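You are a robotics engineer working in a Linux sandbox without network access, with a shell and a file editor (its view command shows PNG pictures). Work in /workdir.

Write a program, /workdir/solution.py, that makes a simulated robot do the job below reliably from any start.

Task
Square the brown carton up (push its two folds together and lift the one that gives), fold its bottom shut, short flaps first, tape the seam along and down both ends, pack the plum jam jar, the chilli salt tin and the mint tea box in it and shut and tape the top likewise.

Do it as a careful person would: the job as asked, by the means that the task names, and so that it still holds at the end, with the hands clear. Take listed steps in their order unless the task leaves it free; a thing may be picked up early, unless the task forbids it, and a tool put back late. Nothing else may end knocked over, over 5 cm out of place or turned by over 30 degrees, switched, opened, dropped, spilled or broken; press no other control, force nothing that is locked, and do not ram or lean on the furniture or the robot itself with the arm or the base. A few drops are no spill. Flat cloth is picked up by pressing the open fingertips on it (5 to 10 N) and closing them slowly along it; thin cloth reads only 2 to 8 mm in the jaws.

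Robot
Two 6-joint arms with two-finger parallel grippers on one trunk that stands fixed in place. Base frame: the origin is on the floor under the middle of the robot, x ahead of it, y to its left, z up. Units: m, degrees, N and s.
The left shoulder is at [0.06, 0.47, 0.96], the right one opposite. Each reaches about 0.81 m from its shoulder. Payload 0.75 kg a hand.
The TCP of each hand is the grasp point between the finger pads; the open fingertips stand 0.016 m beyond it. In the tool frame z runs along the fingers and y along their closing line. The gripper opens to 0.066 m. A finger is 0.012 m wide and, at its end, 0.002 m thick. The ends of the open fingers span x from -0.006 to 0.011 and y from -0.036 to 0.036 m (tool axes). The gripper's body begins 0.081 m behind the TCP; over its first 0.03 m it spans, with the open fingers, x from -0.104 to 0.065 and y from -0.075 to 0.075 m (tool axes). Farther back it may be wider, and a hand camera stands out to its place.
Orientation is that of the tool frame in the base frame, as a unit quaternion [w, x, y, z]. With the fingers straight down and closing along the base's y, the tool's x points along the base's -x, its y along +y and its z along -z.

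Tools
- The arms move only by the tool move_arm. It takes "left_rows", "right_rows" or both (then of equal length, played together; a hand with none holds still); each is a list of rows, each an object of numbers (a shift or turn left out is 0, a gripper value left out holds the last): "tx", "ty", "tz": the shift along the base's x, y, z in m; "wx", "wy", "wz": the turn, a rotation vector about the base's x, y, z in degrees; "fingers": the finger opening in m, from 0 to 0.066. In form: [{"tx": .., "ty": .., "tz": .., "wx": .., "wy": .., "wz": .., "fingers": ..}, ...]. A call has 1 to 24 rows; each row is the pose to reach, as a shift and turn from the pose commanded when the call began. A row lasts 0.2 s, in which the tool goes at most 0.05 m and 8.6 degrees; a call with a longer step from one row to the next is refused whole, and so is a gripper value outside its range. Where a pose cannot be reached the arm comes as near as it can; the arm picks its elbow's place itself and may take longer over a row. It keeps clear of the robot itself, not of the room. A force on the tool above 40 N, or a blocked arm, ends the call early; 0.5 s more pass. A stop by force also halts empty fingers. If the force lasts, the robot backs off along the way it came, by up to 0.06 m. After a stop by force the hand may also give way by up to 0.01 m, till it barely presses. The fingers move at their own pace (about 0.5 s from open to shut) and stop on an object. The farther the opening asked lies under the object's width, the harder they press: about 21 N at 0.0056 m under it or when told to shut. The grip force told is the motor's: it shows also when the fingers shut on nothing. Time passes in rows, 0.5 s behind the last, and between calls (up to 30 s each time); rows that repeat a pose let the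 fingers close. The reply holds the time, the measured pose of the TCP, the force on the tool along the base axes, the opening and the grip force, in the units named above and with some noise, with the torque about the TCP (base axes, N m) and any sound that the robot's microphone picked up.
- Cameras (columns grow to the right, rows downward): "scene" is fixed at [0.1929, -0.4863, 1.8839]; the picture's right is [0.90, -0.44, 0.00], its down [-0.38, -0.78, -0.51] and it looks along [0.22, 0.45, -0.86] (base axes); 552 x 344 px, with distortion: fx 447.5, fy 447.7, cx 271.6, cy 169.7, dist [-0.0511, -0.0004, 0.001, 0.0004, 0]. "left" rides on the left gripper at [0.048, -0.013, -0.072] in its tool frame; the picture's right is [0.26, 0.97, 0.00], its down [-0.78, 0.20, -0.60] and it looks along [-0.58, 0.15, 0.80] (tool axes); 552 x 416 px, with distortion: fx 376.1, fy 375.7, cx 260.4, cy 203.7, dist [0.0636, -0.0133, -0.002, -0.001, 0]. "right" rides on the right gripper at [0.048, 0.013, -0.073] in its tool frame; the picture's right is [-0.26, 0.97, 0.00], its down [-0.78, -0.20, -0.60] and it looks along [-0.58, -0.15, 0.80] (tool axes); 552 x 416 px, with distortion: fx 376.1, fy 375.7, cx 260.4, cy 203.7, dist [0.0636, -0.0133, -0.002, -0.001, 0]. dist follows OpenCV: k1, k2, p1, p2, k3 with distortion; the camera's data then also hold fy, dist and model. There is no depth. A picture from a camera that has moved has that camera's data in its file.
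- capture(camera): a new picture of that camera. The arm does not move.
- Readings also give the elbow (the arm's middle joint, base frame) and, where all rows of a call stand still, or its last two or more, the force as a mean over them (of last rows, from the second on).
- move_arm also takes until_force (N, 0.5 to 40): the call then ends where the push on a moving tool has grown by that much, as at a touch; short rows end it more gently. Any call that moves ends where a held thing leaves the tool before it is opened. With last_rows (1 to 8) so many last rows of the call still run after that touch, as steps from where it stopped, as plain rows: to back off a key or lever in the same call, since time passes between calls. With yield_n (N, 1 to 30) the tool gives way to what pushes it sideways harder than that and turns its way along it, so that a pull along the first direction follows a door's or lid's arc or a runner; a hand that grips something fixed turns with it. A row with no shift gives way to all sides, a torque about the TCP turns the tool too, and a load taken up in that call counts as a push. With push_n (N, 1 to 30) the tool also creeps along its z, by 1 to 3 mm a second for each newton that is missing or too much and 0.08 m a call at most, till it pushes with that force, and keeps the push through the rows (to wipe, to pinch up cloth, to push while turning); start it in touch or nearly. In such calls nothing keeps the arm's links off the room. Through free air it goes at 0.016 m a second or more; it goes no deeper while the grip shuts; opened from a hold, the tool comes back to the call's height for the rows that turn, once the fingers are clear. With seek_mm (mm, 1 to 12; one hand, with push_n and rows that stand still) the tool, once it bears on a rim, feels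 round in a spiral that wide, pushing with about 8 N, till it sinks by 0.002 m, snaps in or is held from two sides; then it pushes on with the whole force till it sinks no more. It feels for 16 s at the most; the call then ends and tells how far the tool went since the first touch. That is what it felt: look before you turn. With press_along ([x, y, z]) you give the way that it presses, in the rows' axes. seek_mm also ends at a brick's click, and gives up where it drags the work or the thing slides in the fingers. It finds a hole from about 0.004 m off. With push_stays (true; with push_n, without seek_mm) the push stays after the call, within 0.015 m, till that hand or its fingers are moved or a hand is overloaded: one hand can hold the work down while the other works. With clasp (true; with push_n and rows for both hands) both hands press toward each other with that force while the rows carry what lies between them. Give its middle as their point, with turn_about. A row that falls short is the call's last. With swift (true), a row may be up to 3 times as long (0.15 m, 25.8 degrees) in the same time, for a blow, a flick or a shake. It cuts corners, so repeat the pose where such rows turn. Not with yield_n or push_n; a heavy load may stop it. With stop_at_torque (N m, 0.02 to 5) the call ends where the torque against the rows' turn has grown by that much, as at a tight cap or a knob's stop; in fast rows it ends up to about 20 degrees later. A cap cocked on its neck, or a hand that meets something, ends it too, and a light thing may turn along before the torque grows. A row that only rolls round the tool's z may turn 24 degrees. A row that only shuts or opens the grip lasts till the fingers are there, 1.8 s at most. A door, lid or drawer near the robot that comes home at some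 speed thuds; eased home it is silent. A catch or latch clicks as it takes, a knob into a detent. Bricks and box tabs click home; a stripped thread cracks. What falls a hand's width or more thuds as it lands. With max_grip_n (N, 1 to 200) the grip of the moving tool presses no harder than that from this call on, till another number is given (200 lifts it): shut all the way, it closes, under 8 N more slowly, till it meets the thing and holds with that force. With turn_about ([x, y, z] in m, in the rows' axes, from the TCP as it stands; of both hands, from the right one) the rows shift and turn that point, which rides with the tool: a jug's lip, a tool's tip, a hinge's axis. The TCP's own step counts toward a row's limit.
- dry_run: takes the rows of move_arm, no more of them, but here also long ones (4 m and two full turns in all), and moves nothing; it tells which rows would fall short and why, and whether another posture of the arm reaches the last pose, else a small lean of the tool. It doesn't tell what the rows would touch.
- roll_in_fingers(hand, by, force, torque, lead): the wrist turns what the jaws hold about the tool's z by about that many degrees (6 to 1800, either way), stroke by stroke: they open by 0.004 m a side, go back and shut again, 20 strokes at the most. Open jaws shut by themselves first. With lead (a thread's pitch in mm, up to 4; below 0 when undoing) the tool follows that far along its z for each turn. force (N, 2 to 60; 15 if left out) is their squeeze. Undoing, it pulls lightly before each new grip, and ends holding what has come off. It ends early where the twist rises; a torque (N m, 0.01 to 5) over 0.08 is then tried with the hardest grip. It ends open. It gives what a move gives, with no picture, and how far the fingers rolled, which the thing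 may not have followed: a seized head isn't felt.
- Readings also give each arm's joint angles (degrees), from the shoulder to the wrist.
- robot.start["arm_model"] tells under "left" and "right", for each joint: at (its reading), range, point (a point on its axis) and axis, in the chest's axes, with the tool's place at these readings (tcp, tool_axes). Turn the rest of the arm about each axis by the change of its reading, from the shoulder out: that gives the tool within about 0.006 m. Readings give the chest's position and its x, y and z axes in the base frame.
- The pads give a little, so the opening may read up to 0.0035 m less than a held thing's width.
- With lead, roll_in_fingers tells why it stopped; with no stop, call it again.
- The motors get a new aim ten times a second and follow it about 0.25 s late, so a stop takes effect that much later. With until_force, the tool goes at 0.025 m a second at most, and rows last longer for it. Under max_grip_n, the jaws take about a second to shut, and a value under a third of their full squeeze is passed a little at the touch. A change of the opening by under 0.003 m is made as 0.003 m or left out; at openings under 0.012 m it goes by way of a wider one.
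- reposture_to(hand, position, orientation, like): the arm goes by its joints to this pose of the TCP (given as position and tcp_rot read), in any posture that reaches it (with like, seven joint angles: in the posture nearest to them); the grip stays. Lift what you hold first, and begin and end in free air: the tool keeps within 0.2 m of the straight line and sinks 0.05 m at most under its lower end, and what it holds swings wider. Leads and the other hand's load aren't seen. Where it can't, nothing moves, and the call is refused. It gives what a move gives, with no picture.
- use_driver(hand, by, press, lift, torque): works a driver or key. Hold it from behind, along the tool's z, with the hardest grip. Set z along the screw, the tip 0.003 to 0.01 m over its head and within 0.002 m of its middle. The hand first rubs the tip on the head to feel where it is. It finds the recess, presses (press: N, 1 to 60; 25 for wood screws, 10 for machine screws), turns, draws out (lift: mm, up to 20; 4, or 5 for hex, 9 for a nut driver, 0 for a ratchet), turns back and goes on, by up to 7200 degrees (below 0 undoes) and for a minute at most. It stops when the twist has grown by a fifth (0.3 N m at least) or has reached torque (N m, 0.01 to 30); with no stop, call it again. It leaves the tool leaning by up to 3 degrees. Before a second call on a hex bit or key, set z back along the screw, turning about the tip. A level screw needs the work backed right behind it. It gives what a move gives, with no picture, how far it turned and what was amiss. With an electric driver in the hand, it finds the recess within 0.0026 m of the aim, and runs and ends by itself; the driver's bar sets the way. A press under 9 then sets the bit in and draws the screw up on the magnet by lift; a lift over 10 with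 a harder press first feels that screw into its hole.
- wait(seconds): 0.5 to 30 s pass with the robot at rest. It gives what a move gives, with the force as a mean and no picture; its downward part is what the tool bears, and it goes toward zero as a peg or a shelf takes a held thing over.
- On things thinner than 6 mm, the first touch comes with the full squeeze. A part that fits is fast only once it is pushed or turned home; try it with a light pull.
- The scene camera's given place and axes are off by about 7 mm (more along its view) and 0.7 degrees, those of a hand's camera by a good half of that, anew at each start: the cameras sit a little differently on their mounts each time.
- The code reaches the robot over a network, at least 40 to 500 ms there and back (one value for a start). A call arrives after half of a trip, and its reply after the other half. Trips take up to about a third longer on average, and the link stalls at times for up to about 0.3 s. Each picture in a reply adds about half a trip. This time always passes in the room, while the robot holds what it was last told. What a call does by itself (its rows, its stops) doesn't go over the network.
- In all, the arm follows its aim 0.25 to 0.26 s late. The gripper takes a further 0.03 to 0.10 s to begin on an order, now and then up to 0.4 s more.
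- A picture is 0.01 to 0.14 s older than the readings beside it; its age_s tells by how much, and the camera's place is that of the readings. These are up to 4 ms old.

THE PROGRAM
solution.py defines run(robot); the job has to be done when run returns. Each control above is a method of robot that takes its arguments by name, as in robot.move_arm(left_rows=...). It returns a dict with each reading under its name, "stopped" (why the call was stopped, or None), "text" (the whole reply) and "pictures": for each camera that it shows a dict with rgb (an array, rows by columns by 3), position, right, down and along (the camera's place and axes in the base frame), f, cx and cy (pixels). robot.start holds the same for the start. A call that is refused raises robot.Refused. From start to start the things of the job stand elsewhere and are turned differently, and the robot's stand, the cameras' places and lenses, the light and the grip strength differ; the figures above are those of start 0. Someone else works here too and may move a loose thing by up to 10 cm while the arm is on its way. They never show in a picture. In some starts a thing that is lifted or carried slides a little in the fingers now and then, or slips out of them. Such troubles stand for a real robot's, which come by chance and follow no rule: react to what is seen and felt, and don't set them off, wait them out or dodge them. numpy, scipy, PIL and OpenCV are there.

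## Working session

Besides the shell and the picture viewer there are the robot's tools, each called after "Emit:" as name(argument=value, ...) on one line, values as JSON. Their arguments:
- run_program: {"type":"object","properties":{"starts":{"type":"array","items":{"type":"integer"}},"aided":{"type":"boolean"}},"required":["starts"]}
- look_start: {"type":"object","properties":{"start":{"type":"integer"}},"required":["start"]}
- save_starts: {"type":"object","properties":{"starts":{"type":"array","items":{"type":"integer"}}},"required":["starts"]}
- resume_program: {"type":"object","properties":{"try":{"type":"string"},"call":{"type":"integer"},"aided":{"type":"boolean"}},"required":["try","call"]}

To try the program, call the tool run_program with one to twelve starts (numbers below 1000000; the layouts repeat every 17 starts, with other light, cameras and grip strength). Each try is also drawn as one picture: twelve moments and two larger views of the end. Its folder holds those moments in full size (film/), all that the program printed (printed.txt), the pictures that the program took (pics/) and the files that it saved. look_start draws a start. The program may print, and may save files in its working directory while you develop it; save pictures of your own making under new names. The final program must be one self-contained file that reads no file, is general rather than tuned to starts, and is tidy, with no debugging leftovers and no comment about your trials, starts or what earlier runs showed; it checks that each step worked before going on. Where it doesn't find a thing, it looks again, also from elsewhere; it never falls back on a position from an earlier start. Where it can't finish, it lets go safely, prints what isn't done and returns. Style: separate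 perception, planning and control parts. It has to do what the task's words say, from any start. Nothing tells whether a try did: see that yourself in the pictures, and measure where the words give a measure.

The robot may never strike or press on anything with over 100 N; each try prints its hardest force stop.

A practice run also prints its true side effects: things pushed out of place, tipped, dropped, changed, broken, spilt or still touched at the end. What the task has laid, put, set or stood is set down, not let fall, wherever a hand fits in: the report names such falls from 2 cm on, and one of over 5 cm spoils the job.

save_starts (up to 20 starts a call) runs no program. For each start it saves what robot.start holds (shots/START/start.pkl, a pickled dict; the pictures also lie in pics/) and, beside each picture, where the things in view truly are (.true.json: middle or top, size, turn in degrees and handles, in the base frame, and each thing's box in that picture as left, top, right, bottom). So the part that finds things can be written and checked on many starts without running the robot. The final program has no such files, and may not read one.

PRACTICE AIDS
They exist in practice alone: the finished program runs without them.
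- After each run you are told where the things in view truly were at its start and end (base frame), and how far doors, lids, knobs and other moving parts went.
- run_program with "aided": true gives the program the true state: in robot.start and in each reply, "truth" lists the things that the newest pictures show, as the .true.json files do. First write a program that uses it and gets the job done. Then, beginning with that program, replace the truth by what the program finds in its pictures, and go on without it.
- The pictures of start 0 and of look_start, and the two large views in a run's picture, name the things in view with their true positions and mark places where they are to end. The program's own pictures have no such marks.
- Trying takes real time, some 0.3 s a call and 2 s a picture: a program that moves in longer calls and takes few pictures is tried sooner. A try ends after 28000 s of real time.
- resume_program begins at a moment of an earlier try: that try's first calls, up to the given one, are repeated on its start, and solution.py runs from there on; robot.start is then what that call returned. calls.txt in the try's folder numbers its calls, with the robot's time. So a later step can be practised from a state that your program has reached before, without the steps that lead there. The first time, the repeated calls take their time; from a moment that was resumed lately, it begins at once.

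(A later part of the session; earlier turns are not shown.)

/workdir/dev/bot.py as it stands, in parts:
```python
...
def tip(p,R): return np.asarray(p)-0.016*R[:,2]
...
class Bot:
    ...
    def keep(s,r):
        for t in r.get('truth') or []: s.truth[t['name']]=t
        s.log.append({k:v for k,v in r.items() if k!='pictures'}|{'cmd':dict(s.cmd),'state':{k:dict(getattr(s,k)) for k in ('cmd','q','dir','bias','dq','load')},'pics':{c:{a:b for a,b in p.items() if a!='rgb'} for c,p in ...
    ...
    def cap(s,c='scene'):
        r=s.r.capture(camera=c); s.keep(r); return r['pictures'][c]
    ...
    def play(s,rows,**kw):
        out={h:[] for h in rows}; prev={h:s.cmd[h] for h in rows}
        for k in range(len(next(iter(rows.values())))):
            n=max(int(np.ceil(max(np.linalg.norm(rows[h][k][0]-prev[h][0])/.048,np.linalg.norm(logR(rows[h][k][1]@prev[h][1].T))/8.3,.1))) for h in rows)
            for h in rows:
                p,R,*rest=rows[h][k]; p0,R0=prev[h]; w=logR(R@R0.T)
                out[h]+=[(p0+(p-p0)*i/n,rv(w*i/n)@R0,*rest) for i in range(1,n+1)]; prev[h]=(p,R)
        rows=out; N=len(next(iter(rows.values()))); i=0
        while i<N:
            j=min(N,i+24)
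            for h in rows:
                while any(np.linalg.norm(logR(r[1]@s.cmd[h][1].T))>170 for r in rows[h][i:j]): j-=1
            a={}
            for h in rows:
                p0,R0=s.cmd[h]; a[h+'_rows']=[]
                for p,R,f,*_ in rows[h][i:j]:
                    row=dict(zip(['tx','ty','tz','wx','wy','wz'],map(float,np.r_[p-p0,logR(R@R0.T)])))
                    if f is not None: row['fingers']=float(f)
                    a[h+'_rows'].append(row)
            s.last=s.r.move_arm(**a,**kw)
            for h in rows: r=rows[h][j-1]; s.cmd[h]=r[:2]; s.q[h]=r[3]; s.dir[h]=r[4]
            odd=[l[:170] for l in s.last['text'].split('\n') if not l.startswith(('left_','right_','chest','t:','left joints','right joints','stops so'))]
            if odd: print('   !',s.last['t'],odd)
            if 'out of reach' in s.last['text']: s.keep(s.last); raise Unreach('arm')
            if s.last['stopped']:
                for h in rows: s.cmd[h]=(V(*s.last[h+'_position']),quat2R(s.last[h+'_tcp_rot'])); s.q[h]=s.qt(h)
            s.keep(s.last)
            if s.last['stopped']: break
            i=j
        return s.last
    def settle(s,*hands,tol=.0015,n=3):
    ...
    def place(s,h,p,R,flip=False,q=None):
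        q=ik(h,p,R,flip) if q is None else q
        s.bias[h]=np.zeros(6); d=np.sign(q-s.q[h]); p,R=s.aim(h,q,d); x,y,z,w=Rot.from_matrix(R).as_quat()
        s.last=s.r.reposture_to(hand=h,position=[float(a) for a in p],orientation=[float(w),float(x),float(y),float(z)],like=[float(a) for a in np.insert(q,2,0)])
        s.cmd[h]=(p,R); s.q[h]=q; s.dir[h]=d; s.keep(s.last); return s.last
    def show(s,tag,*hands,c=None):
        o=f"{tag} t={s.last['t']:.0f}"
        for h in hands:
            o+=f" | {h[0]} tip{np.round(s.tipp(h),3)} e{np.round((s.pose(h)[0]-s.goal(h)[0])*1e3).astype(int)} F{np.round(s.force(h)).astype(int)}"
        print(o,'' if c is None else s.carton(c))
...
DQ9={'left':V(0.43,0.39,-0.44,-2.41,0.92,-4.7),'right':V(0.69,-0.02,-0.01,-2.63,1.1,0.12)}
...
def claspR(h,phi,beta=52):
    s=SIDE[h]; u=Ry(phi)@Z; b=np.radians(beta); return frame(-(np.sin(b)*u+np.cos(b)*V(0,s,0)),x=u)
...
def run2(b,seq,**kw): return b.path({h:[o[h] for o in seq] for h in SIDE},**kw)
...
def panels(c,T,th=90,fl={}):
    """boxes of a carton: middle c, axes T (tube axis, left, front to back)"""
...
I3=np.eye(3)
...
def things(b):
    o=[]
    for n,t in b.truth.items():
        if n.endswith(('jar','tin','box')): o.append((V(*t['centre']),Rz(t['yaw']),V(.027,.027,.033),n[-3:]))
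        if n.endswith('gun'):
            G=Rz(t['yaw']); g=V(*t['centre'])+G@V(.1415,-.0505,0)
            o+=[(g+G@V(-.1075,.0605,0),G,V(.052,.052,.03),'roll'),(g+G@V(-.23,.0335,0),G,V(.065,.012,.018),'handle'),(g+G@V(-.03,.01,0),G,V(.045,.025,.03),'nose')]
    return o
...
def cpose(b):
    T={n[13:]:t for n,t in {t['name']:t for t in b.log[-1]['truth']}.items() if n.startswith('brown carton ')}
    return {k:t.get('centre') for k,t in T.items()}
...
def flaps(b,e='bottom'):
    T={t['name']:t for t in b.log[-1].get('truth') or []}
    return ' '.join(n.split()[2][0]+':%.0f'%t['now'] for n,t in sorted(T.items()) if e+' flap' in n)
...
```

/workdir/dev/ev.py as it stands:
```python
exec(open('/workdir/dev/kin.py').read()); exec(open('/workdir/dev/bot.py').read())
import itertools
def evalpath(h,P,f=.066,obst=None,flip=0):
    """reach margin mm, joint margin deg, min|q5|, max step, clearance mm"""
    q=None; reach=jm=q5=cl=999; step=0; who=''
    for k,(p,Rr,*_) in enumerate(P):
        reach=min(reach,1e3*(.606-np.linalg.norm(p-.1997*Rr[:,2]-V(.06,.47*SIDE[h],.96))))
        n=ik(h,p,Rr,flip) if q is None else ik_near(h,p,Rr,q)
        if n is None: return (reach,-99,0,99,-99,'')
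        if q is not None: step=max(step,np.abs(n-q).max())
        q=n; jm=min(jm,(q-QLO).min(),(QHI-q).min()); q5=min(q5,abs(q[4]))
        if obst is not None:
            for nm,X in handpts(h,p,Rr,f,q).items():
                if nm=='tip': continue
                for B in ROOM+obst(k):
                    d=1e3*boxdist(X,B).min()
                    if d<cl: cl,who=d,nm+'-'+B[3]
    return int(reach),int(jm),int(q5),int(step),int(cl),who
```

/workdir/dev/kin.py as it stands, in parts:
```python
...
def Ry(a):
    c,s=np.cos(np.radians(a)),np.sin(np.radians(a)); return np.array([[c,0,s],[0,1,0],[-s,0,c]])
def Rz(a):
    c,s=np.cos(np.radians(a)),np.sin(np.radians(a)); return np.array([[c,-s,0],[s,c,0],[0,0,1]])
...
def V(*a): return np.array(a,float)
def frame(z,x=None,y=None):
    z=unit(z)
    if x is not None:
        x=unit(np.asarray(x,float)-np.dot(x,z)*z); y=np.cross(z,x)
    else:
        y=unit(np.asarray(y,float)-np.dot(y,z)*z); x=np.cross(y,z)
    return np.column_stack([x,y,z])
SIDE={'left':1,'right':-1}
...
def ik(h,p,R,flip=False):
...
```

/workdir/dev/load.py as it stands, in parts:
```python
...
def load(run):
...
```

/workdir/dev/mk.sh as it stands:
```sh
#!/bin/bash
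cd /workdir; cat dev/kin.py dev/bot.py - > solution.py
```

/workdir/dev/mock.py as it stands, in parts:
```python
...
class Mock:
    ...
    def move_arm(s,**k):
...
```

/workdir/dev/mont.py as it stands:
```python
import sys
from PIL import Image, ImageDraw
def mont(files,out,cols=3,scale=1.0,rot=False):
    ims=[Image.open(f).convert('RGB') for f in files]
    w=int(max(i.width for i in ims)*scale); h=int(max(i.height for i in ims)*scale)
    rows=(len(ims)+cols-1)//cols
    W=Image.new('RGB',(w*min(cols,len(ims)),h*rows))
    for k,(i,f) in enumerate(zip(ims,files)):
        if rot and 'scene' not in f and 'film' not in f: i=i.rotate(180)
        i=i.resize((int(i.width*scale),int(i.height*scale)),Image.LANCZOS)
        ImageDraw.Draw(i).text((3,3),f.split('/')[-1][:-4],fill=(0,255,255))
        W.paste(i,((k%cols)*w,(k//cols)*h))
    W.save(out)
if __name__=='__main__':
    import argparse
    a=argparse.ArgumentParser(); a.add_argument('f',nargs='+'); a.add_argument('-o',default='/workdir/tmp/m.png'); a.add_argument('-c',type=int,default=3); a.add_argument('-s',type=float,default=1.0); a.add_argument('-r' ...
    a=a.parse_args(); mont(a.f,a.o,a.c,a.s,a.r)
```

```bash
cd /workdir; cat > tmp/s2.py <<'EOF'
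import json,numpy as np,glob
for n in range(17):
    T={}
    for fn in glob.glob(f'shots/{n}/pics/*.true.json'):
        t=json.load(open(fn)); t=t if isinstance(t,list) else t['things']; T|={x['name']:x for x in t}
    f=lambda k:([ (np.round(t.get('centre',t.get('top')),2).tolist()[:2],t.get('yaw')) for m,t in T.items() if m.endswith(k)] or [(None,None)])[0]
    print(n,'C',*f('brown carton'),'G',*f('gun'),f('jar')[0],f('tin')[0],*f('box'))
EOF
python3 tmp/s2.py; python3 dev/mont.py shots/{0,3,7,9,12,15}/pics/000_scene.png -c 3 -s 1
```

```text
0 C [0.46, 0.12] -90.0 G [0.51, 0.4] 0.0 [0.48, -0.24] [0.57, -0.25] [0.66, -0.25] -94.0
1 C None None G [0.5, 0.36] 12.0 [0.56, -0.23] [0.47, -0.24] [0.38, -0.24] 91.0
2 C [0.4, 0.14] -89.0 G [0.48, 0.41] 19.0 [0.28, -0.22] [0.37, -0.23] [0.46, -0.23] -92.0
3 C [0.32, 0.12] -90.0 G None None [0.26, -0.26] [0.34, -0.26] [0.44, -0.26] -90.0
4 C [0.39, 0.05] -87.0 G None None [0.55, -0.26] [0.46, -0.28] [0.38, -0.3] 103.0
5 C [0.38, 0.17] -99.0 G [0.43, 0.43] -8.0 [0.37, -0.24] [0.46, -0.23] [0.55, -0.22] -87.0
6 C None None G None None [0.48, -0.24] [0.39, -0.23] [0.3, -0.22] 81.0
7 C None None G [0.33, 0.38] 23.0 [0.25, -0.25] [0.34, -0.29] [0.42, -0.32] -114.0
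8 C None None G [0.45, 0.44] -22.0 [0.37, -0.23] [0.46, -0.25] [0.55, -0.26] -102.0
9 C [0.42, 0.07] -90.0 G [0.46, 0.35] 0.0 [0.58, -0.3] [0.49, -0.31] [0.4, -0.32] 97.0
10 C [0.4, 0.05] -101.0 G [0.46, 0.33] -3.0 [0.27, -0.3] [0.36, -0.29] [0.45, -0.28] -83.0
11 C [0.47, 0.2] -92.0 G None None [0.65, -0.3] [0.56, -0.28] [0.47, -0.27] 81.0
12 C [0.46, 0.08] -90.0 G None None [0.62, -0.23] [0.53, -0.25] [0.44, -0.27] 102.0
13 C [0.42, 0.06] -113.0 G None None [0.59, -0.31] [0.5, -0.31] [0.41, -0.3] 86.0
14 C [0.44, 0.1] -83.0 G [0.51, 0.38] 12.0 [0.39, -0.25] [0.48, -0.25] [0.57, -0.26] -90.0
15 C None None G [0.37, 0.29] -2.0 [0.61, -0.29] [0.52, -0.29] [0.43, -0.29] 90.0
16 C [0.41, 0.08] -90.0 G None None [0.37, -0.26] [0.46, -0.26] [0.55, -0.26] -91.0
```

View /workdir/tmp/m.png

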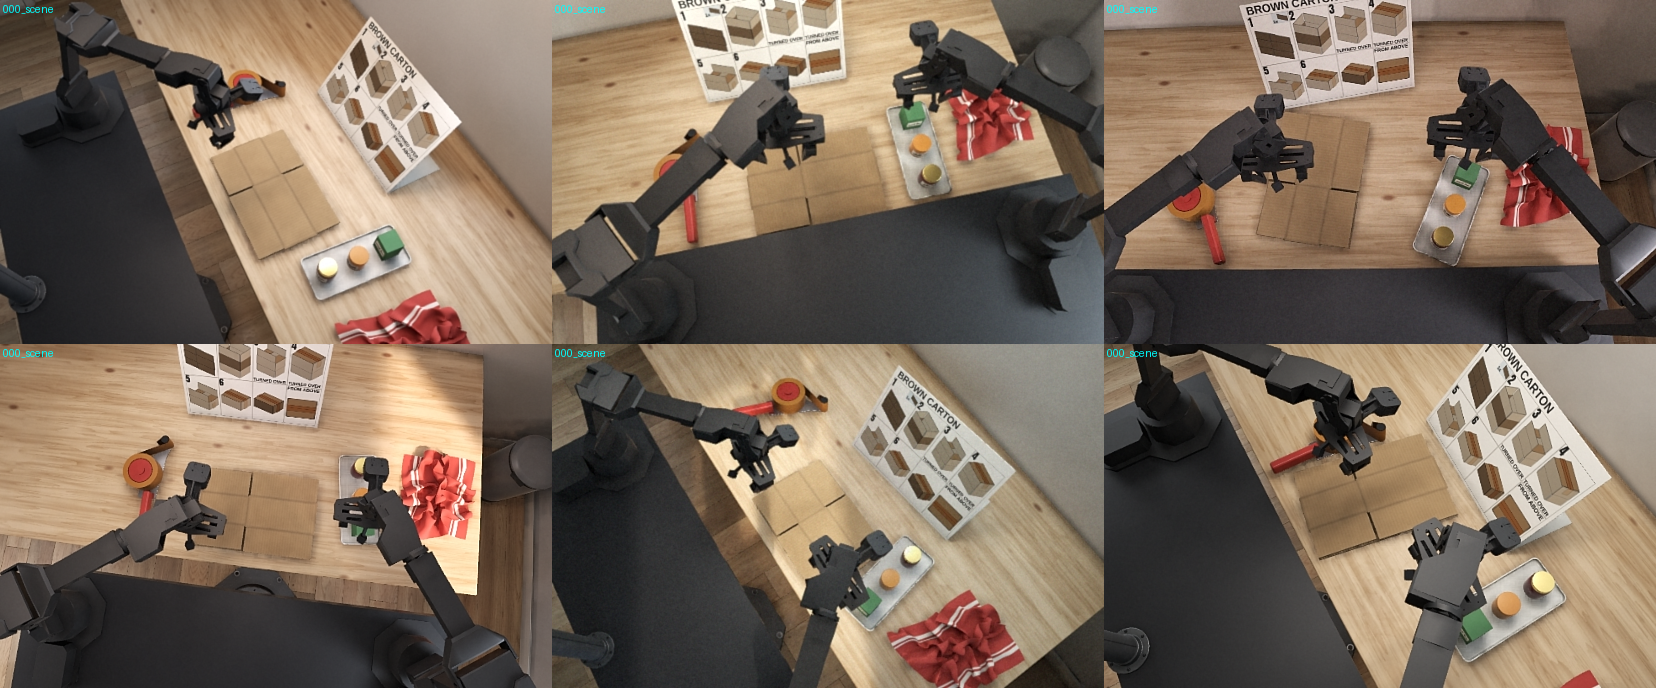

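```bash
cd /workdir; cat > tmp/s1.py <<'EOF'
exec(open('/workdir/dev/ev.py').read())
import sys
ENV=[(V(.435,.375,.77),I3,V(.245,.15,.03),'gun'),(V(.455,-.27,.776),I3,V(.235,.08,.036),'items')]
c=V(.3715,.031,.864); shut=dict(lb=90,rb=90,fb=90,bb=90); d=.015
TS=[0,0,20,40,60,80,100,120,140,160,180,180]
ZS=[.849,.88,.895,.9,.9,.9,.895,.885,.875,.86,.83,.8055]
def drv(h,A,sg,T,b0,b1,ro):
    s=SIDE[h]; yl=Ry(sg*T)@V(1,0,0); u=Ry(sg*T)@Z
    be=np.radians(np.interp(T,[0,75,105,180],[b0,0,0,-b1]))
    z=-(np.cos(be)*V(0,s,0)+np.sin(be)*u)
    return A@frame(z,y=yl*ro)
for yaw in (-45,-30):
  A=Rz(yaw)
  for h in SIDE:
    res=[]
    for sg in (1,-1):
      O=[panels(V(*c[:2],z)+A@Ry(sg*T)@V(0,0,d),A@Ry(90+sg*T),fl=shut)+ENV for T,z in zip(TS,ZS)]
      for b0 in (15,30,40):
        for b1 in (30,40,50):
          for ro in (1,-1):
            for fl in (0,1):
              P=[(tip(V(*c[:2],z)+A@V(0,SIDE[h]*.112,0),Rr),Rr) for T,z in zip(TS,ZS) for Rr in [drv(h,A,sg,T,b0,b1,ro)]]
              r=evalpath(h,P,flip=fl)
              if r[0]>10 and r[1]>3 and r[2]>8 and r[3]<60:
                r=evalpath(h,P,obst=lambda k:O[k],flip=fl)
                res.append((min(r[0]/2,r[1],r[2],r[4]*2),sg,b0,b1,ro,fl,r))
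    res.sort(reverse=True); print(yaw,h,'driver',len(res)); [print('   ',r) for r in res[:4]]
    res=[]
    for be in (30,40,50):
      for ph in range(-60,61,20):
        for ro in (0,90,180,270):
          for fl in (0,1):
            Rr=A@claspR(h,ph,be)@Rz(ro)
            P=[(tip(V(*c[:2],z)+A@V(0,SIDE[h]*.112,0),Rr),Rr) for z in ZS]
            r=evalpath(h,P,flip=fl)
            if r[0]>10 and r[1]>8 and r[2]>12 and r[3]<60:
                r=evalpath(h,P,f=0,obst=lambda k:O[k],flip=fl)
                res.append((min(r[0]/2,r[1],r[2],r[4]*2),be,ph,ro,fl,r))
    res.sort(reverse=True); print(yaw,h,'pivot',len(res)); [print('   ',r) for r in res[:3]]
EOF
time python3 tmp/s1.py
```

```text
-45 left driver 0
-45 left pivot 76
    (22, 50, -20, 180, 1, (96, 25, 63, 3, 11, 'finger-l'))
    (22, 50, -20, 180, 0, (96, 25, 63, 3, 11, 'finger-l'))
    (18, 40, -20, 270, 1, (83, 19, 73, 3, 9, 'rail-gun'))
-45 right driver 21
    (-4, -1, 40, 40, 1, 1, (274, 27, 18, 50, -2, 'bump-platform'))
    (-4, -1, 40, 30, 1, 1, (274, 27, 18, 31, -2, 'bump-platform'))
    (-34, 1, 30, 50, -1, 1, (253, 27, 14, 39, -17, 'bump-platform'))
    (-34, 1, 15, 50, -1, 1, (253, 27, 14, 24, -17, 'bump-platform'))
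-45 right pivot 119
    (18, 40, 40, 90, 1, (301, 41, 26, 6, 9, 'rail-platform'))
    (14, 50, 0, 180, 1, (240, 38, 14, 18, 9, 'cam-platform'))
    (14, 50, 0, 180, 0, (240, 46, 14, 18, 9, 'cam-platform'))
-30 left driver 21
    (16, 1, 30, 50, 1, 0, (73, 16, 64, 32, 9, 'bump-gun'))
    (16, 1, 15, 50, 1, 0, (88, 17, 64, 32, 8, 'cam-gun'))
    (15, 1, 40, 50, 1, 0, (64, 15, 64, 32, 9, 'bump-gun'))
    (13, -1, 40, 50, -1, 0, (54, 13, 65, 29, 11, 'finger-l'))
-30 left pivot 105
    (22, 50, 0, 180, 1, (104, 28, 65, 3, 11, 'finger-l'))
    (22, 50, 0, 180, 0, (104, 28, 65, 3, 11, 'finger-l'))
    (22, 50, 0, 0, 1, (104, 28, 65, 3, 11, 'cam-lt'))
-30 right driver 0
-30 right pivot 119
    (22, 50, 20, 180, 1, (245, 45, 23, 13, 11, 'finger-r'))
    (22, 50, 20, 180, 0, (245, 45, 23, 13, 11, 'finger-r'))
    (22, 40, 20, 180, 1, (278, 44, 22, 12, 11, 'rail-items'))
real	0m16.338s
user	0m16.356s
sys	0m0.043s
```

```bash
cd /workdir; cat > tmp/s1.py <<'EOF'
exec(open('/workdir/dev/ev.py').read())
ENV=[(V(.435,.375,.77),I3,V(.245,.15,.03),'gun'),(V(.455,-.27,.776),I3,V(.235,.08,.036),'items')]
c=V(.3715,.02,.864); shut=dict(lb=90,rb=90,fb=90,bb=90); d=.015
TS=[0,0,20,40,60,80,100,120,140,160,180,180]
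ZS=[.849,.88,.895,.9,.9,.9,.895,.885,.875,.86,.83,.8055]
def drv(h,A,sg,T,b0,bm,b1,ro):
    s=SIDE[h]; yl=Ry(sg*T)@V(1,0,0); u=Ry(sg*T)@Z
    be=np.radians(np.interp(T,[0,90,180],[b0,bm,-b1]))
    z=-(np.cos(be)*V(0,s,0)+np.sin(be)*u)
    return A@frame(z,y=yl*ro)
for yaw in (-45,):
  A=Rz(yaw)
  for h in (L,):
    res=[]
    for sg in (1,-1):
      O=[panels(V(*c[:2],z)+A@Ry(sg*T)@V(0,0,d),A@Ry(90+sg*T),fl=shut)+ENV for T,z in zip(TS,ZS)]
      for b0 in (20,30,40):
       for bm in (-40,-25,25,40):
        for b1 in (35,45,50):
          for ro in (1,-1):
            for fl in (0,1):
              P=[(tip(V(*c[:2],z)+A@V(0,SIDE[h]*.112,0),Rr),Rr) for T,z in zip(TS,ZS) for Rr in [drv(h,A,sg,T,b0,bm,b1,ro)]]
              r=evalpath(h,P,flip=fl)
              if r[0]>10 and r[1]>3 and r[2]>8 and r[3]<60:
                r=evalpath(h,P,obst=lambda k:O[k],flip=fl)
                res.append((min(r[0]/2,r[1],r[2],r[4]*2),sg,b0,bm,b1,ro,fl,r))
    res.sort(reverse=True); print(yaw,h,'driver',len(res)); [print('   ',r) for r in res[:10]]
EOF
time python3 tmp/s1.py
```

```text
-45 left driver 0
real	0m0.953s
user	0m1.048s
sys	0m0.040s
```

```bash
cd /workdir; cat > tmp/s1.py <<'EOF'
exec(open('/workdir/dev/ev.py').read())
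c=V(.3715,.02,.864); d=.015
TS=[0,20,40,60,80,100,120,140,160,180]
ZS=[.849,.895,.9,.9,.9,.895,.885,.875,.86,.8055]
def drv(h,A,sg,T,b0,bm,b1,ro):
    s=SIDE[h]; yl=Ry(sg*T)@V(1,0,0); u=Ry(sg*T)@Z
    be=np.radians(np.interp(T,[0,90,180],[b0,bm,-b1]))
    z=-(np.cos(be)*V(0,s,0)+np.sin(be)*u)
    return A@frame(z,y=yl*ro)
A=Rz(-45); h=L
for sg,bm in ((1,-30),(-1,30)):
  for ro in (1,-1):
    print(sg,bm,ro)
    for T,z in zip(TS,ZS):
        Rr=drv(h,A,sg,T,30,bm,45,ro); q=ik(h,tip(V(*c[:2],z)+A@V(0,SIDE[h]*.112,0),Rr),Rr); print('  ',T,None if q is None else q.round())
EOF
time python3 tmp/s1.py
```

```text
1 -30 1
   0 [  25.   61.   48.   55.   97. -117.]
   20 [ 23.  73.  25.  69. 114. -85.]
   40 [ 22.  73.  33.  80. 113. -68.]
   60 [ 21.  65.  56.  86. 106. -60.]
   80 [ 20.  54.  78.  92.  94. -51.]
   100 [ 20.  46.  89.  91.  82. -36.]
   120 [ 21.  42.  89.  82.  74. -13.]
   140 [23. 41. 84. 68. 71. 13.]
   160 [25. 44. 73. 54. 75. 41.]
   180 [28. 58. 54. 43. 86. 63.]
1 -30 -1
   0 [25. 61. 48. 55. 97. 63.]
   20 [ 23.  73.  25.  69. 114.  95.]
   40 [ 22.  73.  33.  80. 113. 112.]
   60 [ 21.  65.  56.  86. 106. 120.]
   80 [ 20.  54.  78.  92.  94. 129.]
   100 [ 20.  46.  89.  91.  82. 144.]
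   120 [ 21.  42.  89.  82.  74. 167.]
   140 [  23.   41.   84.   68.   71. -167.]
   160 [  25.   44.   73.   54.   75. -139.]
   180 [  28.   58.   54.   43.   86. -117.]
-1 30 1
   0 [  25.   61.   48.   55.   97. -117.]
   20 [  23.   48.   65.   60.   88. -138.]
   40 [  22.   44.   76.   69.   81. -163.]
   60 [ 21.  44.  84.  80.  79. 170.]
   80 [ 20.  46.  87.  90.  83. 146.]
   100 [ 20.  56.  75.  90.  95. 130.]
   120 [ 21.  69.  47.  83. 108. 123.]
   140 None
   160 None
   180 [28. 58. 54. 43. 86. 63.]
-1 30 -1
   0 [25. 61. 48. 55. 97. 63.]
   20 [23. 48. 65. 60. 88. 42.]
   40 [22. 44. 76. 69. 81. 17.]
   60 [ 21.  44.  84.  80.  79. -10.]
   80 [ 20.  46.  87.  90.  83. -34.]
   100 [ 20.  56.  75.  90.  95. -50.]
   120 [ 21.  69.  47.  83. 108. -57.]
   140 None
   160 None
   180 [  28.   58.   54.   43.   86. -117.]
real	0m0.398s
user	0m0.517s
sys	0m0.044s
```

```bash
cd /workdir; cat >> dev/bot.py <<'EOF'
def over(c,A,T,be,gap,pv=(42,25,180)):
    u=Ry(-T)@Z; b=np.radians(be); RL=A@frame(-(np.cos(b)*V(0,1,0)+np.sin(b)*u),y=-Ry(-T)@V(1,0,0)); RR=A@claspR(R,pv[1],pv[0])@Rz(pv[2])
    return {L:(tip(c+A@V(0,.109+gap+.004*abs(np.sin(b)),0),RL),RL,.066),R:(tip(c-A@V(0,.111+gap,0),RR),RR,0.)}
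def nostop(b):
    if b.last['stopped']: raise RuntimeError('stopped')
EOF
sed -i "s/            if s.last\['stopped'\]: break/            if s.last['stopped'] and not kw.get('until_force'): raise RuntimeError('stopped')\n            if s.last['stopped']: break/" dev/bot.py
dev/mk.sh <<'EOF'
@guarded
def run(robot,S):
    b=S['b']=Bot(robot,DQ9,'045_start9'); b.f={L:.066,R:.066}
    c=V(.3715,.031,.864); A=Rz(-45); shut=dict(lb=90,rb=90,fb=90,bb=90)
    b.obst=panels(c,A@Ry(90),fl=shut)+things(b)
    def tell(t): b.cap(); b.show(t,L,R,c=0)
    c=c-.015*Z
    o=over(c+.13*Z,A,0,38,.03); b.place(L,*o[L][:2]); b.place(R,*o[R][:2],True)
    run2(b,[o,over(c,A,0,38,.018)]); b.settle(L,R)
    F=lambda A:{h:-6*SIDE[h]*A[:,1] for h in SIDE}
    run2(b,[over(c,A,0,38,0)],speed=.006,F=F(A)); tell('clasp'); b.obst=things(b)
    run2(b,[over(c+.03*Z,A,0,38,0)],speed=.012,F=F(A)); tell('up')
    if type(robot).__name__!='Mock' and b.truth['brown carton']['centre'][2]<.875: return
    B=Rz(-35); P=lambda z:V(.37,.03,z)
    run2(b,[over(P(.895),B,T,be,0) for T,be in ((20,33),(45,28),(70,25),(90,22))],speed=.02,turn=5,F=F(B)); tell('half')
    run2(b,[over(P(z),B,T,be,0) for T,be,z in ((115,15,.895),(140,5,.89),(160,-8,.88),(180,-25,.86))],speed=.02,turn=5,F=F(B)); tell('over')
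    c=V(.37,.01,.8055); run2(b,[over(c+.025*Z,A,180,-48,0)],speed=.02,turn=5,F=F(A)); tell('low')
    run2(b,[over(c,A,180,-48,0)],speed=.008,F=F(A)); tell('down')
    run2(b,[over(c,A,180,-48,.02)],speed=.008); run2(b,[over(c+.13*Z,A,180,-48,.04)]); tell('free'); print(cpose(b),flaps(b,'top'))
EOF
python3 dev/mock.py 9 045
```

```text
MOCK: jump right [  59.   -8.  127. -141.   -9.  173.] [ 59.  -2. 130. -81.  -6. 112.]
MOCK: jump right [ 59.  -2. 130. -81.  -6. 112.] [ 59.   3. 132. -31. -10.  61.]
MOCK: t=341 line 338 close r-cam-platform:0
MOCK: jump right [ 58.  -1. 137. -26. -14.  56.] [ 58.  -8. 136. -55.  -8.  85.]
mock done, t=344
```

```bash
cd /workdir; cat > tmp/s1.py <<'EOF'
exec(open('/workdir/dev/ev.py').read())
ENV=[(V(.435,.375,.77),I3,V(.245,.15,.03),'gun'),(V(.455,-.27,.776),I3,V(.235,.08,.036),'items')]
A=Rz(-45);B=Rz(-35); shut=dict(lb=90,rb=90,fb=90,bb=90)
S=[(V(.3715,.031,.98),A,0,.03),(V(.3715,.031,.849),A,0,.018),(V(.3715,.031,.88),A,0,0),(V(.37,.03,.895),B,45,0),(V(.37,.03,.895),B,90,0),(V(.37,.03,.88),B,140,0),(V(.37,.01,.83),A,180,0),(V(.37,.01,.8055),A,180,0),(V(.37,.01,.8055),A,180,.02),(V(.37,.01,.93),A,180,.04)]
O=[panels(c+M@Ry(-T)@V(0,0,.015),M@Ry(90-T),fl=shut)+ENV for c,M,T,g in S]; O[0]=O[1]; O[-1]=O[-2]
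res=[]
for be in (25,32,40,48):
  for ph in range(-70,71,10):
    for ro in range(0,360,45):
      for fl in (0,1):
        P=[over(c,M,T,0,g,(be,ph,ro))[R] for c,M,T,g in S]; r=evalpath(R,P,flip=fl)
        if r[0]>10 and r[1]>10 and r[2]>20 and r[3]<60:
            r=evalpath(R,P,f=0,obst=lambda k:O[k],flip=fl); res.append((min(r[0]/2,r[1],r[2],r[4]*2),be,ph,ro,fl,r))
res.sort(reverse=True); [print(r) for r in res[:8]]
EOF
time python3 tmp/s1.py
```

```text
(-12, 48, 40, 135, 1, (261, 41, 24, 57, -6, 'cam-items'))
(-12, 48, 40, 135, 0, (261, 18, 24, 57, -6, 'cam-items'))
(-18, 48, -20, 225, 1, (220, 44, 25, 34, -9, 'cam-platform'))
(-18, 48, -20, 225, 0, (220, 25, 25, 34, -9, 'cam-platform'))
(-20, 48, -20, 270, 1, (220, 44, 25, 34, -10, 'rail-platform'))
(-20, 48, -20, 90, 0, (220, 44, 25, 34, -10, 'rail-platform'))
(-22, 48, -20, 180, 1, (220, 44, 25, 34, -11, 'cam-platform'))
(-22, 48, -20, 180, 0, (220, 44, 25, 34, -11, 'cam-platform'))
real	0m15.717s
user	0m15.727s
sys	0m0.069s
```

```bash
cd /workdir; cat > tmp/s1.py <<'EOF'
exec(open('/workdir/dev/ev.py').read())
ENV=[(V(.435,.375,.77),I3,V(.245,.15,.03),'gun'),(V(.455,-.27,.776),I3,V(.235,.08,.036),'items')]
A=Rz(-45);B=Rz(-35); shut=dict(lb=90,rb=90,fb=90,bb=90)
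for ce,E in ((V(.37,.03,0),A),(V(.39,.04,0),Rz(-35))):
  S=[(V(.3715,.031,.98),A,0,.03),(V(.3715,.031,.849),A,0,.018),(V(.3715,.031,.88),A,0,0),(V(.37,.03,.895),B,45,0),(V(.37,.03,.895),B,90,0),(V(.37,.03,.88),B,140,0),(ce+.86*Z,E,180,0),(ce+.83*Z,E,180,0),(ce+.8055*Z,E,180,0),(ce+.8055*Z,E,180,.015),(ce+.87*Z,E,180,.025),(ce+.93*Z,E,180,.04)]
  O=[panels(c+M@Ry(-T)@V(0,0,.015),M@Ry(90-T),fl=shut)+ENV for c,M,T,g in S]; O[0]=O[1]; O[-1]=O[-2]=O[-3]
  res=[]
  for be,b1 in ((45,55),(50,50),(50,60),(55,60)):
    for ph in range(-40,61,10):
      for ro in (135,160,180,200,225):
        for fl in (0,1):
          P=[over(c,M,T,0,g,(be if T<180 else b1,ph,ro))[R] for c,M,T,g in S]; r=evalpath(R,P,flip=fl)
          if r[0]>10 and r[1]>10 and r[2]>15 and r[3]<60:
            r=evalpath(R,P,f=0,obst=lambda k:O[k],flip=fl); res.append((min(r[0]/2,r[1],r[2],r[4]*2),be,b1,ph,ro,fl,r))
  res.sort(reverse=True); print(ce); [print(r) for r in res[:5]]
EOF
time python3 tmp/s1.py
```

```text
[0.37 0.03 0.  ]
(14, 50, 50, 40, 160, 1, (254, 43, 25, 55, 7, 'finger-r'))
(14, 50, 50, 40, 160, 0, (254, 43, 25, 55, 7, 'finger-r'))
(10, 55, 60, 0, 180, 0, (215, 46, 16, 35, 5, 'finger-r'))
(10, 55, 60, -10, 180, 1, (205, 27, 22, 25, 5, 'finger-r'))
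(10, 55, 60, -10, 180, 0, (205, 44, 22, 25, 5, 'finger-r'))
[0.39 0.04 0.  ]
(20, 50, 50, -20, 180, 1, (213, 43, 23, 28, 10, 'finger-r'))
(20, 50, 50, -20, 180, 0, (213, 43, 23, 28, 10, 'finger-r'))
(14, 50, 50, 40, 160, 1, (237, 38, 26, 55, 7, 'finger-r'))
(14, 50, 50, 40, 160, 0, (237, 38, 26, 55, 7, 'finger-r'))
(14, 50, 50, -20, 200, 1, (213, 43, 23, 28, 7, 'finger-r'))
real	0m18.085s
user	0m18.140s
sys	0m0.035s
```

```bash
cd /workdir; sed -i 's/pv=(42,25,180)/pv=(50,-20,180)/' dev/bot.py
dev/mk.sh <<'EOF'
@guarded
def run(robot,S):
    b=S['b']=Bot(robot,DQ9,'045_start9'); b.f={L:.066,R:.066}
    c=V(.3715,.031,.864); A=Rz(-45); shut=dict(lb=90,rb=90,fb=90,bb=90)
    b.obst=panels(c,A@Ry(90),fl=shut)+things(b)
    def tell(t): b.cap(); b.show(t,L,R,c=0)
    c=c-.015*Z
    o=over(c+.13*Z,A,0,38,.03); b.place(L,*o[L][:2]); b.place(R,*o[R][:2],True)
    run2(b,[o,over(c,A,0,38,.018)]); b.settle(L,R)
    F=lambda A:{h:-6*SIDE[h]*A[:,1] for h in SIDE}
    run2(b,[over(c,A,0,38,0)],speed=.006,F=F(A)); tell('clasp'); b.obst=things(b)
    run2(b,[over(c+.03*Z,A,0,38,0)],speed=.012,F=F(A)); tell('up')
    if type(robot).__name__!='Mock' and b.truth['brown carton']['centre'][2]<.875: return
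    B=Rz(-35); P=lambda z:V(.37,.03,z)
    run2(b,[over(P(.895),B,T,be,0) for T,be in ((20,33),(45,28),(70,25),(90,22))],speed=.02,turn=5,F=F(B)); tell('half')
    run2(b,[over(P(z),B,T,be,0) for T,be,z in ((115,15,.895),(140,5,.89),(160,-8,.88),(180,-25,.86))],speed=.02,turn=5,F=F(B)); tell('over')
    A=B; c=V(.39,.04,.8055); run2(b,[over(c+.025*Z,A,180,-48,0)],speed=.02,turn=5,F=F(A)); tell('low')
    run2(b,[over(c,A,180,-48,0)],speed=.008,F=F(A)); tell('down')
    run2(b,[over(c,A,180,-48,.02)],speed=.008); run2(b,[over(c+.13*Z,A,180,-48,.04)]); tell('free'); print(cpose(b),flaps(b,'top'))
EOF
python3 dev/mock.py 9 045
```

```text
mock done, t=344
```

Emit:
resume_program(try="045_start9", call=180, aided=true)

```text
start 9: the program ran to its end; ended at 338 s after 9 calls; force stops 0; side effects: carton right is still touched; carton left is still touched; picture: runs/047_start9/film.png
truly, at the start (base frame, m): brown carton middle [0.415, 0.07, 0.742], turned -90.0 degrees; plum jam jar middle [0.583, -0.303, 0.775], turned 97.0 degrees; brown carton inside top [0.372, 0.07, 0.818], turned -90.0 degrees; chilli salt tin middle [0.494, -0.313, 0.77], turned 97.0 degrees; mint tea box middle [0.404, -0.324, 0.777], turned 97.0 degrees; brown carton left bottom flap middle [0.332, 0.1, 0.748], turned to 0.0 degrees (shut 90.0, open 0.0); brown carton front bottom flap middle [0.328, 0.07, 0.742], turned to 0.0 degrees (shut 90.0, open 0.0); brown carton left wall middle [0.415, 0.1, 0.748], turned to 2.0 degrees (shut 90.0, open 0.0); pantry tray middle [0.494, -0.313, 0.746], turned 97.0 degrees; brown carton right wall middle [0.414, -0.11, 0.744], turned to 2.0 degrees (shut 90.0, open 0.0); brown carton left top flap middle [0.497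, 0.1, 0.748], turned to 0.0 degrees (shut 90.0, open 0.0); brown carton front top flap middle [0.501, 0.07, 0.742], turned to 0.0 degrees (shut 90.0, open 0.0); brown carton back wall middle [0.414, -0.08, 0.751], turned to 178.0 degrees (shut 90.0, open 0.0); brown carton back bottom flap middle [0.328, -0.08, 0.751], turned to 0.0 degrees (shut 90.0, open 0.0); brown carton back top flap middle [0.501, -0.08, 0.751], turned to 0.0 degrees (shut 90.0, open 0.0); red tape gun middle [0.456, 0.35, 0.769], turned 0.0 degrees
truly, at the end (base frame, m): brown carton middle [0.316, 0.087, 0.864], turned -132.0 degrees; plum jam jar middle [0.583, -0.303, 0.775], turned 97.0 degrees; brown carton inside top [0.373, 0.035, 0.906], turned -132.0 degrees; chilli salt tin middle [0.494, -0.313, 0.77], turned 97.0 degrees; mint tea box middle [0.404, -0.324, 0.777], turned 97.0 degrees; brown carton right wall middle [0.3, -0.046, 0.864], turned to 87.5 degrees (shut 90.0, open 0.0); brown carton left wall middle [0.443, 0.112, 0.864], turned to 87.5 degrees (shut 90.0, open 0.0); brown carton right bottom flap middle [0.326, -0.019, 0.907], turned to 92.1 degrees (shut 90.0, open 0.0); brown carton left bottom flap middle [0.416, 0.085, 0.908], turned to 90.5 degrees (shut 90.0, open 0.0); brown carton right top flap middle [0.299, -0.046, 0.782], turned to -0.0 degrees (shut 90.0, open 0.0); brown carton left top flap middle [0.443, 0.112, 0.782], turned to 0.0 degrees (shut 90.0, open 0.0); brown carton back bottom flap middle [0.398, 0.005, 0.912], turned to 90.3 degrees (shut 90.0, open 0.0); brown carton front bottom flap middle [0.345, 0.061, 0.912], turned to 90.3 degrees (shut 90.0, open 0.0); brown carton back wall middle [0.426, -0.021, 0.864], turned to 92.5 degrees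 (shut 90.0, open 0.0); brown carton front top flap middle [0.317, 0.086, 0.778], turned to 1.1 degrees (shut 90.0, open 0.0); red tape gun middle [0.455, 0.348, 0.769], turned 0.0 degrees
truly, parts that move: brown carton left bottom flap turns from 90 (shut) to 0 (open) degrees: 0 at the start, 0 to 90.5 on the way, 90.5 at the end; brown carton front bottom flap turns from 90 (shut) to 0 (open) degrees: 0 at the start, 0 to 90.4 on the way, 90.3 at the end; brown carton left wall turns from 90 (shut) to 0 (open) degrees: 2 at the start, 2 to 87.5 on the way, 87.5 at the end; brown carton right wall turns from 90 (shut) to 0 (open) degrees: 2 at the start, 2 to 87.5 on the way, 87.5 at the end; brown carton left top flap turns from 90 (shut) to 0 (open) degrees: 0 at the start, 0 to 0 on the way, 0 at the end; brown carton front top flap turns from 90 (shut) to 0 (open) degrees: 0 at the start, 0 to 1.1 on the way, 1.1 at the end; brown carton back wall turns from 90 (shut) to 0 (open) degrees: 178 at the start, 92.5 to 178 on the way, 92.5 at the end; brown carton back bottom flap turns from 90 (shut) to 0 (open) degrees: 0 at the start, 0 to 90.3 on the way, 90.3 at the end
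clasp t=334 | l tip[0.454 0.113 0.853] e[4 3 3] F[12  4 -1] | r tip[ 0.287 -0.047  0.847] e[-5  1 -2] F[ -8 -10   2] C[0.316, 0.086, 0.864] yaw -132.0 tilt 90 wall [87.5]
up t=337 | l tip[0.455 0.114 0.882] e[4 5 3] F[ 7  5 -2] | r tip[ 0.29  -0.047  0.877] e[-3  0 -2] F[-7 -7 -2] C[0.316, 0.087, 0.864] yaw -132.0 tilt 90 wall [87.5]
```

```bash
cd /workdir; ls runs/047_start9/film runs/047_start9/pics; tail -12 runs/047_start9/calls.txt | cut -c1-200
```

```text
runs/047_start9/film:
00_318s.png
01_318s.png
02_335s.png
03_335s.png
04_335s.png
05_335s.png
06_337s.png
07_337s.png
08_337s.png
09_337s.png
10_338s.png
11_338s.png

runs/047_start9/pics:
221_right.json
221_right.png
228_scene.json
228_scene.png
230_scene.json
230_scene.png
178 312.7 s capture
179 318.4 s reposture_to
180 318.8 s capture
181 321.2 s reposture_to
182 328.1 s reposture_to
183 330.4 s move_arm
184 331.6 s move_arm
185 332.7 s move_arm
186 334.5 s move_arm
187 334.9 s capture
188 336.7 s move_arm
189 337.1 s capture
```

View /workdir/runs/047_start9/film.png

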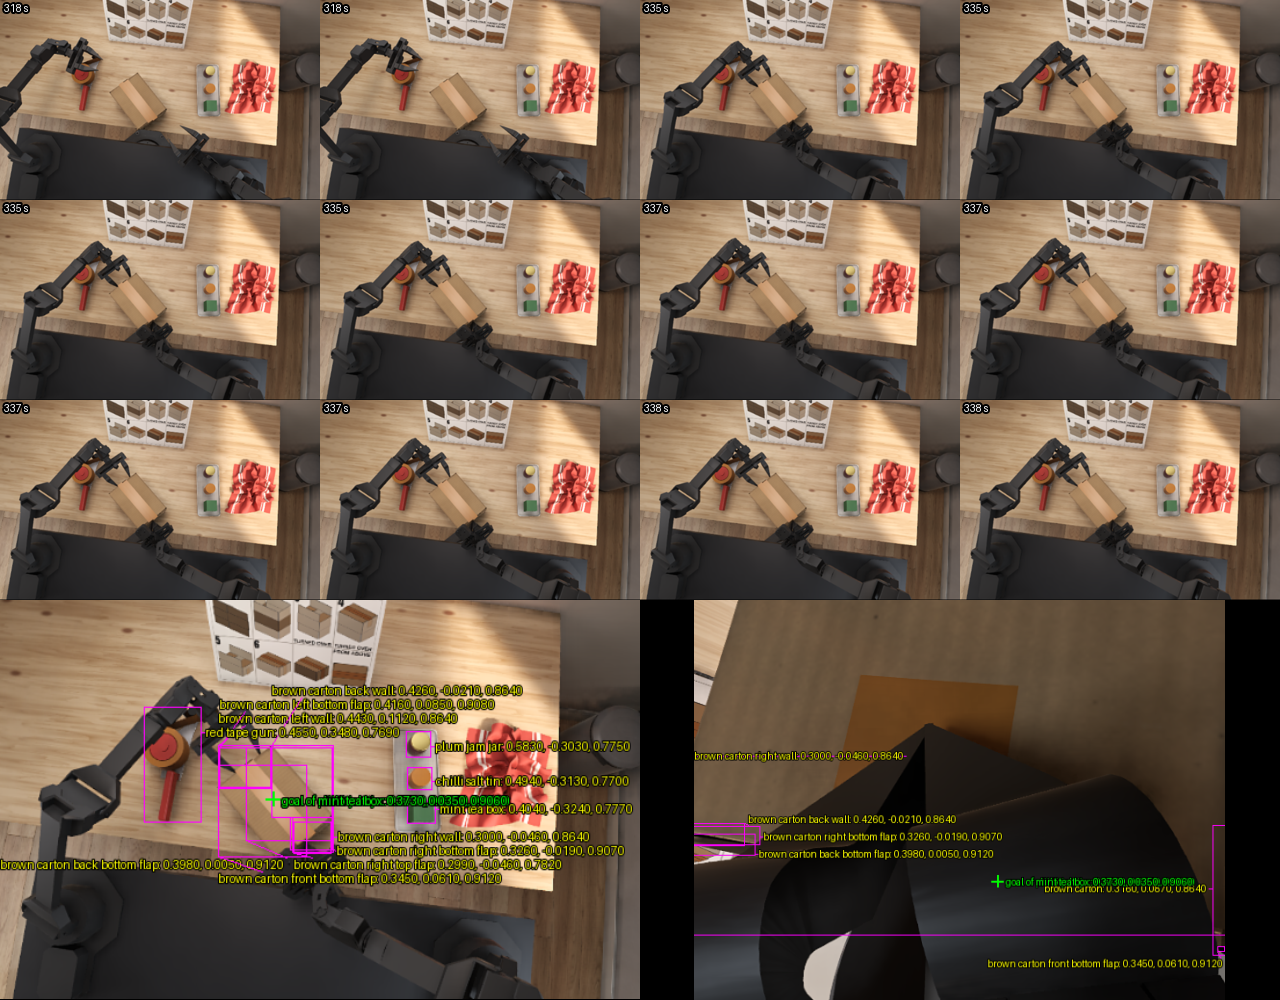

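```bash
cd /workdir; dev/mk.sh <<'EOF'
@guarded
def run(robot,S):
    b=S['b']=Bot(robot,DQ9,'047_start9'); b.f={L:.066,R:0}
    c=V(.3715,.031,.849); A=Rz(-45)
    def tell(t): b.cap(); b.show(t,L,R,c=0)
    F=lambda A,n=6:{h:-n*SIDE[h]*A[:,1] for h in SIDE}
    for z in (.005,.010,.016):
        run2(b,[over(c+z*Z,A,0,38,0)],F=F(A)); tell('up%.0f'%(z*1e3))
    run2(b,[over(c+z*Z+A@V(.015,0,0),A,0,38,0)],F=F(A)); tell('side')
    run2(b,[over(c+z*Z,A,0,38,0)],F=F(A)); tell('back')
    run2(b,[over(c,A,0,38,0)],F=F(A,1)); tell('down')
    rows=[dict(tz=t) for t in (0,0,0,0,0,0,.005,.01,.015,.02,.025,.03)]
    b.last=robot.move_arm(left_rows=rows,right_rows=rows,push_n=10,clasp=True); b.keep(b.last); print(b.last['text'][:300]); tell('builtin')
EOF
```

```text
(no output)
```

Emit:
resume_program(try="047_start9", call=187, aided=true)

```text
start 9: the program ran to its end; ended at 350 s after 14 calls; force stops 0; side effects: carton right is still touched; carton left is still touched; picture: runs/048_start9/film.png
truly, at the start (base frame, m): brown carton middle [0.415, 0.07, 0.742], turned -90.0 degrees; plum jam jar middle [0.583, -0.303, 0.775], turned 97.0 degrees; brown carton inside top [0.372, 0.07, 0.818], turned -90.0 degrees; chilli salt tin middle [0.494, -0.313, 0.77], turned 97.0 degrees; mint tea box middle [0.404, -0.324, 0.777], turned 97.0 degrees; brown carton left bottom flap middle [0.332, 0.1, 0.748], turned to 0.0 degrees (shut 90.0, open 0.0); brown carton front bottom flap middle [0.328, 0.07, 0.742], turned to 0.0 degrees (shut 90.0, open 0.0); brown carton left wall middle [0.415, 0.1, 0.748], turned to 2.0 degrees (shut 90.0, open 0.0); pantry tray middle [0.494, -0.313, 0.746], turned 97.0 degrees; brown carton right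 wall middle [0.414, -0.11, 0.744], turned to 2.0 degrees (shut 90.0, open 0.0); brown carton left top flap middle [0.497, 0.1, 0.748], turned to 0.0 degrees (shut 90.0, open 0.0); brown carton front top flap middle [0.501, 0.07, 0.742], turned to 0.0 degrees (shut 90.0, open 0.0); brown carton back wall middle [0.414, -0.08, 0.751], turned to 178.0 degrees (shut 90.0, open 0.0); brown carton back bottom flap middle [0.328, -0.08, 0.751], turned to 0.0 degrees (shut 90.0, open 0.0); brown carton back top flap middle [0.501, -0.08, 0.751], turned to 0.0 degrees (shut 90.0, open 0.0); red tape gun middle [0.456, 0.35, 0.769], turned 0.0 degrees
truly, at the end (base frame, m): brown carton middle [0.318, 0.091, 0.866], turned -130.0 degrees; plum jam jar middle [0.583, -0.303, 0.775], turned 97.0 degrees; brown carton inside top [0.376, 0.041, 0.908], turned -130.0 degrees; chilli salt tin middle [0.494, -0.313, 0.77], turned 97.0 degrees; mint tea box middle [0.404, -0.324, 0.777], turned 97.0 degrees; brown carton right wall middle [0.306, -0.043, 0.864], turned to 87.5 degrees (shut 90.0, open 0.0); brown carton left wall middle [0.443, 0.121, 0.869], turned to 87.5 degrees (shut 90.0, open 0.0); brown carton right bottom flap middle [0.331, -0.015, 0.908], turned to 92.0 degrees (shut 90.0, open 0.0); brown carton left bottom flap middle [0.417, 0.092, 0.912], turned to 90.0 degrees (shut 90.0, open 0.0); brown carton right top flap middle [0.307, -0.041, 0.781], turned to -0.0 degrees (shut 90.0, open 0.0); brown carton left top flap middle [0.445, 0.123, 0.786], turned to 0.0 degrees (shut 90.0, open 0.0); brown carton front bottom flap middle [0.346, 0.066, 0.914], turned to 90.3 degrees (shut 90.0, open 0.0); brown carton back bottom flap middle [0.402, 0.011, 0.914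], turned to 90.3 degrees (shut 90.0, open 0.0); brown carton back wall middle [0.432, -0.012, 0.866], turned to 92.5 degrees (shut 90.0, open 0.0); brown carton front top flap middle [0.32, 0.092, 0.78], turned to 1.1 degrees (shut 90.0, open 0.0); red tape gun middle [0.455, 0.348, 0.769], turned 0.0 degrees
truly, parts that move: brown carton left bottom flap turns from 90 (shut) to 0 (open) degrees: 0 at the start, 0 to 90.5 on the way, 90 at the end; brown carton front bottom flap turns from 90 (shut) to 0 (open) degrees: 0 at the start, 0 to 90.4 on the way, 90.3 at the end; brown carton left wall turns from 90 (shut) to 0 (open) degrees: 2 at the start, 2 to 87.5 on the way, 87.5 at the end; brown carton right wall turns from 90 (shut) to 0 (open) degrees: 2 at the start, 2 to 87.5 on the way, 87.5 at the end; brown carton left top flap turns from 90 (shut) to 0 (open) degrees: 0 at the start, 0 to 0 on the way, 0 at the end; brown carton front top flap turns from 90 (shut) to 0 (open) degrees: 0 at the start, 0 to 1.1 on the way, 1.1 at the end; brown carton back wall turns from 90 (shut) to 0 (open) degrees: 178 at the start, 92.5 to 178 on the way, 92.5 at the end; brown carton back bottom flap turns from 90 (shut) to 0 (open) degrees: 0 at the start, 0 to 90.3 on the way, 90.3 at the end
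up5 t=336 | l tip[0.455 0.113 0.859] e[5 3 4] F[13  4 -2] | r tip[ 0.289 -0.048  0.852] e[-4  0 -1] F[-7 -7 -2] C[0.316, 0.086, 0.864] yaw -132.0 tilt 90 wall [87.5]
up10 t=338 | l tip[0.454 0.114 0.861] e[3 4 2] F[ 8  6 -2] | r tip[ 0.29  -0.048  0.858] e[-3  0 -1] F[-7 -7 -3] C[0.316, 0.087, 0.864] yaw -132.0 tilt 90 wall [87.5]
up16 t=340 | l tip[0.454 0.114 0.868] e[4 5 3] F[ 6  7 -2] | r tip[ 0.29  -0.048  0.864] e[-3  0 -1] F[-6 -6 -2] C[0.316, 0.087, 0.864] yaw -132.0 tilt 90 wall [87.5]
side t=342 | l tip[0.466 0.107 0.87 ] e[5 8 5] F[-1  8 -1] | r tip[ 0.303 -0.056  0.866] e[-1  2  1] F[-3 -2 -2] C[0.318, 0.089, 0.864] yaw -132.0 tilt 90 wall [87.5]
back t=344 | l tip[0.455 0.114 0.868] e[5 5 3] F[12  3 -2] | r tip[ 0.291 -0.048  0.864] e[-2  0 -1] F[-6 -9  1] C[0.317, 0.087, 0.864] yaw -132.0 tilt 90 wall [87.5]
down t=345 | l tip[0.455 0.115 0.851] e[5 6 2] F[3 0 1] | r tip[ 0.291 -0.047  0.849] e[-2  0  0] F[-1  0  2] C[0.317, 0.087, 0.864] yaw -132.0 tilt 90 wall [87.5]
t: 349.4
left_position: [0.469, 0.1276, 0.8794]
left_tcp_rot: [-0.41, -0.41, 0.795, -0.175]
left_contact_force: [10.1, 7.5, -1.0]
left_ft_torque: [-0.03, -0.07, -0.13]
left_gripper_width: 0.0659
left_grip_force: 0.1
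left_joint angles: [23.3, 51.9, 0.0, 57.4, 50.1, 90.7, 69.1]
left_elbow: [0.3109, 0.
builtin t=349 | l tip[0.457 0.122 0.863] e[ 6 13 14] F[10  8 -1] | r tip[ 0.293 -0.041  0.855] e[1 7 7] F[-9 -9 -2] C[0.318, 0.091, 0.866] yaw -130.0 tilt 90 wall [87.5]
```

```bash
cd /workdir; python3 - <<'EOF'
import pickle
L=pickle.load(open('runs/048_start9/log.pkl','rb'))
print(L[-2]['text'])
EOF
tail -4 runs/048_start9/calls.txt
```

```text
t: 349.4
left_position: [0.469, 0.1276, 0.8794]
left_tcp_rot: [-0.41, -0.41, 0.795, -0.175]
left_contact_force: [10.1, 7.5, -1.0]
left_ft_torque: [-0.03, -0.07, -0.13]
left_gripper_width: 0.0659
left_grip_force: 0.1
left_joint angles: [23.3, 51.9, 0.0, 57.4, 50.1, 90.7, 69.1]
left_elbow: [0.3109, 0.362, 1.0981]
right_position: [0.2867, -0.0536, 0.864]
right_tcp_rot: [0.343, -0.401, 0.848, -0.043]
right_contact_force: [-9.1, -9.4, -2.5]
right_ft_torque: [-0.02, 0.08, 0.02]
right_gripper_width: 0.0
right_grip_force: 15.8
right_joint angles: [74.6, 21.9, 0.0, 110.1, 121.1, -39.3, -111.4]
right_elbow: [0.1041, -0.3088, 1.2162]
left joints allow a turn about the tool's z of: [240.0, -100.0]
right joints allow a turn about the tool's z of: [280.0, -60.0]
chest position: [-0.0001, 0.0001, 0.9599]
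chest axes: [[1.0, 0.0, 0.0], [0.0, 1.0, 0.0], [0.0, 0.0, 1.0]]
198 345.4 s move_arm
199 345.8 s capture
200 349.4 s move_arm
201 349.8 s capture
```

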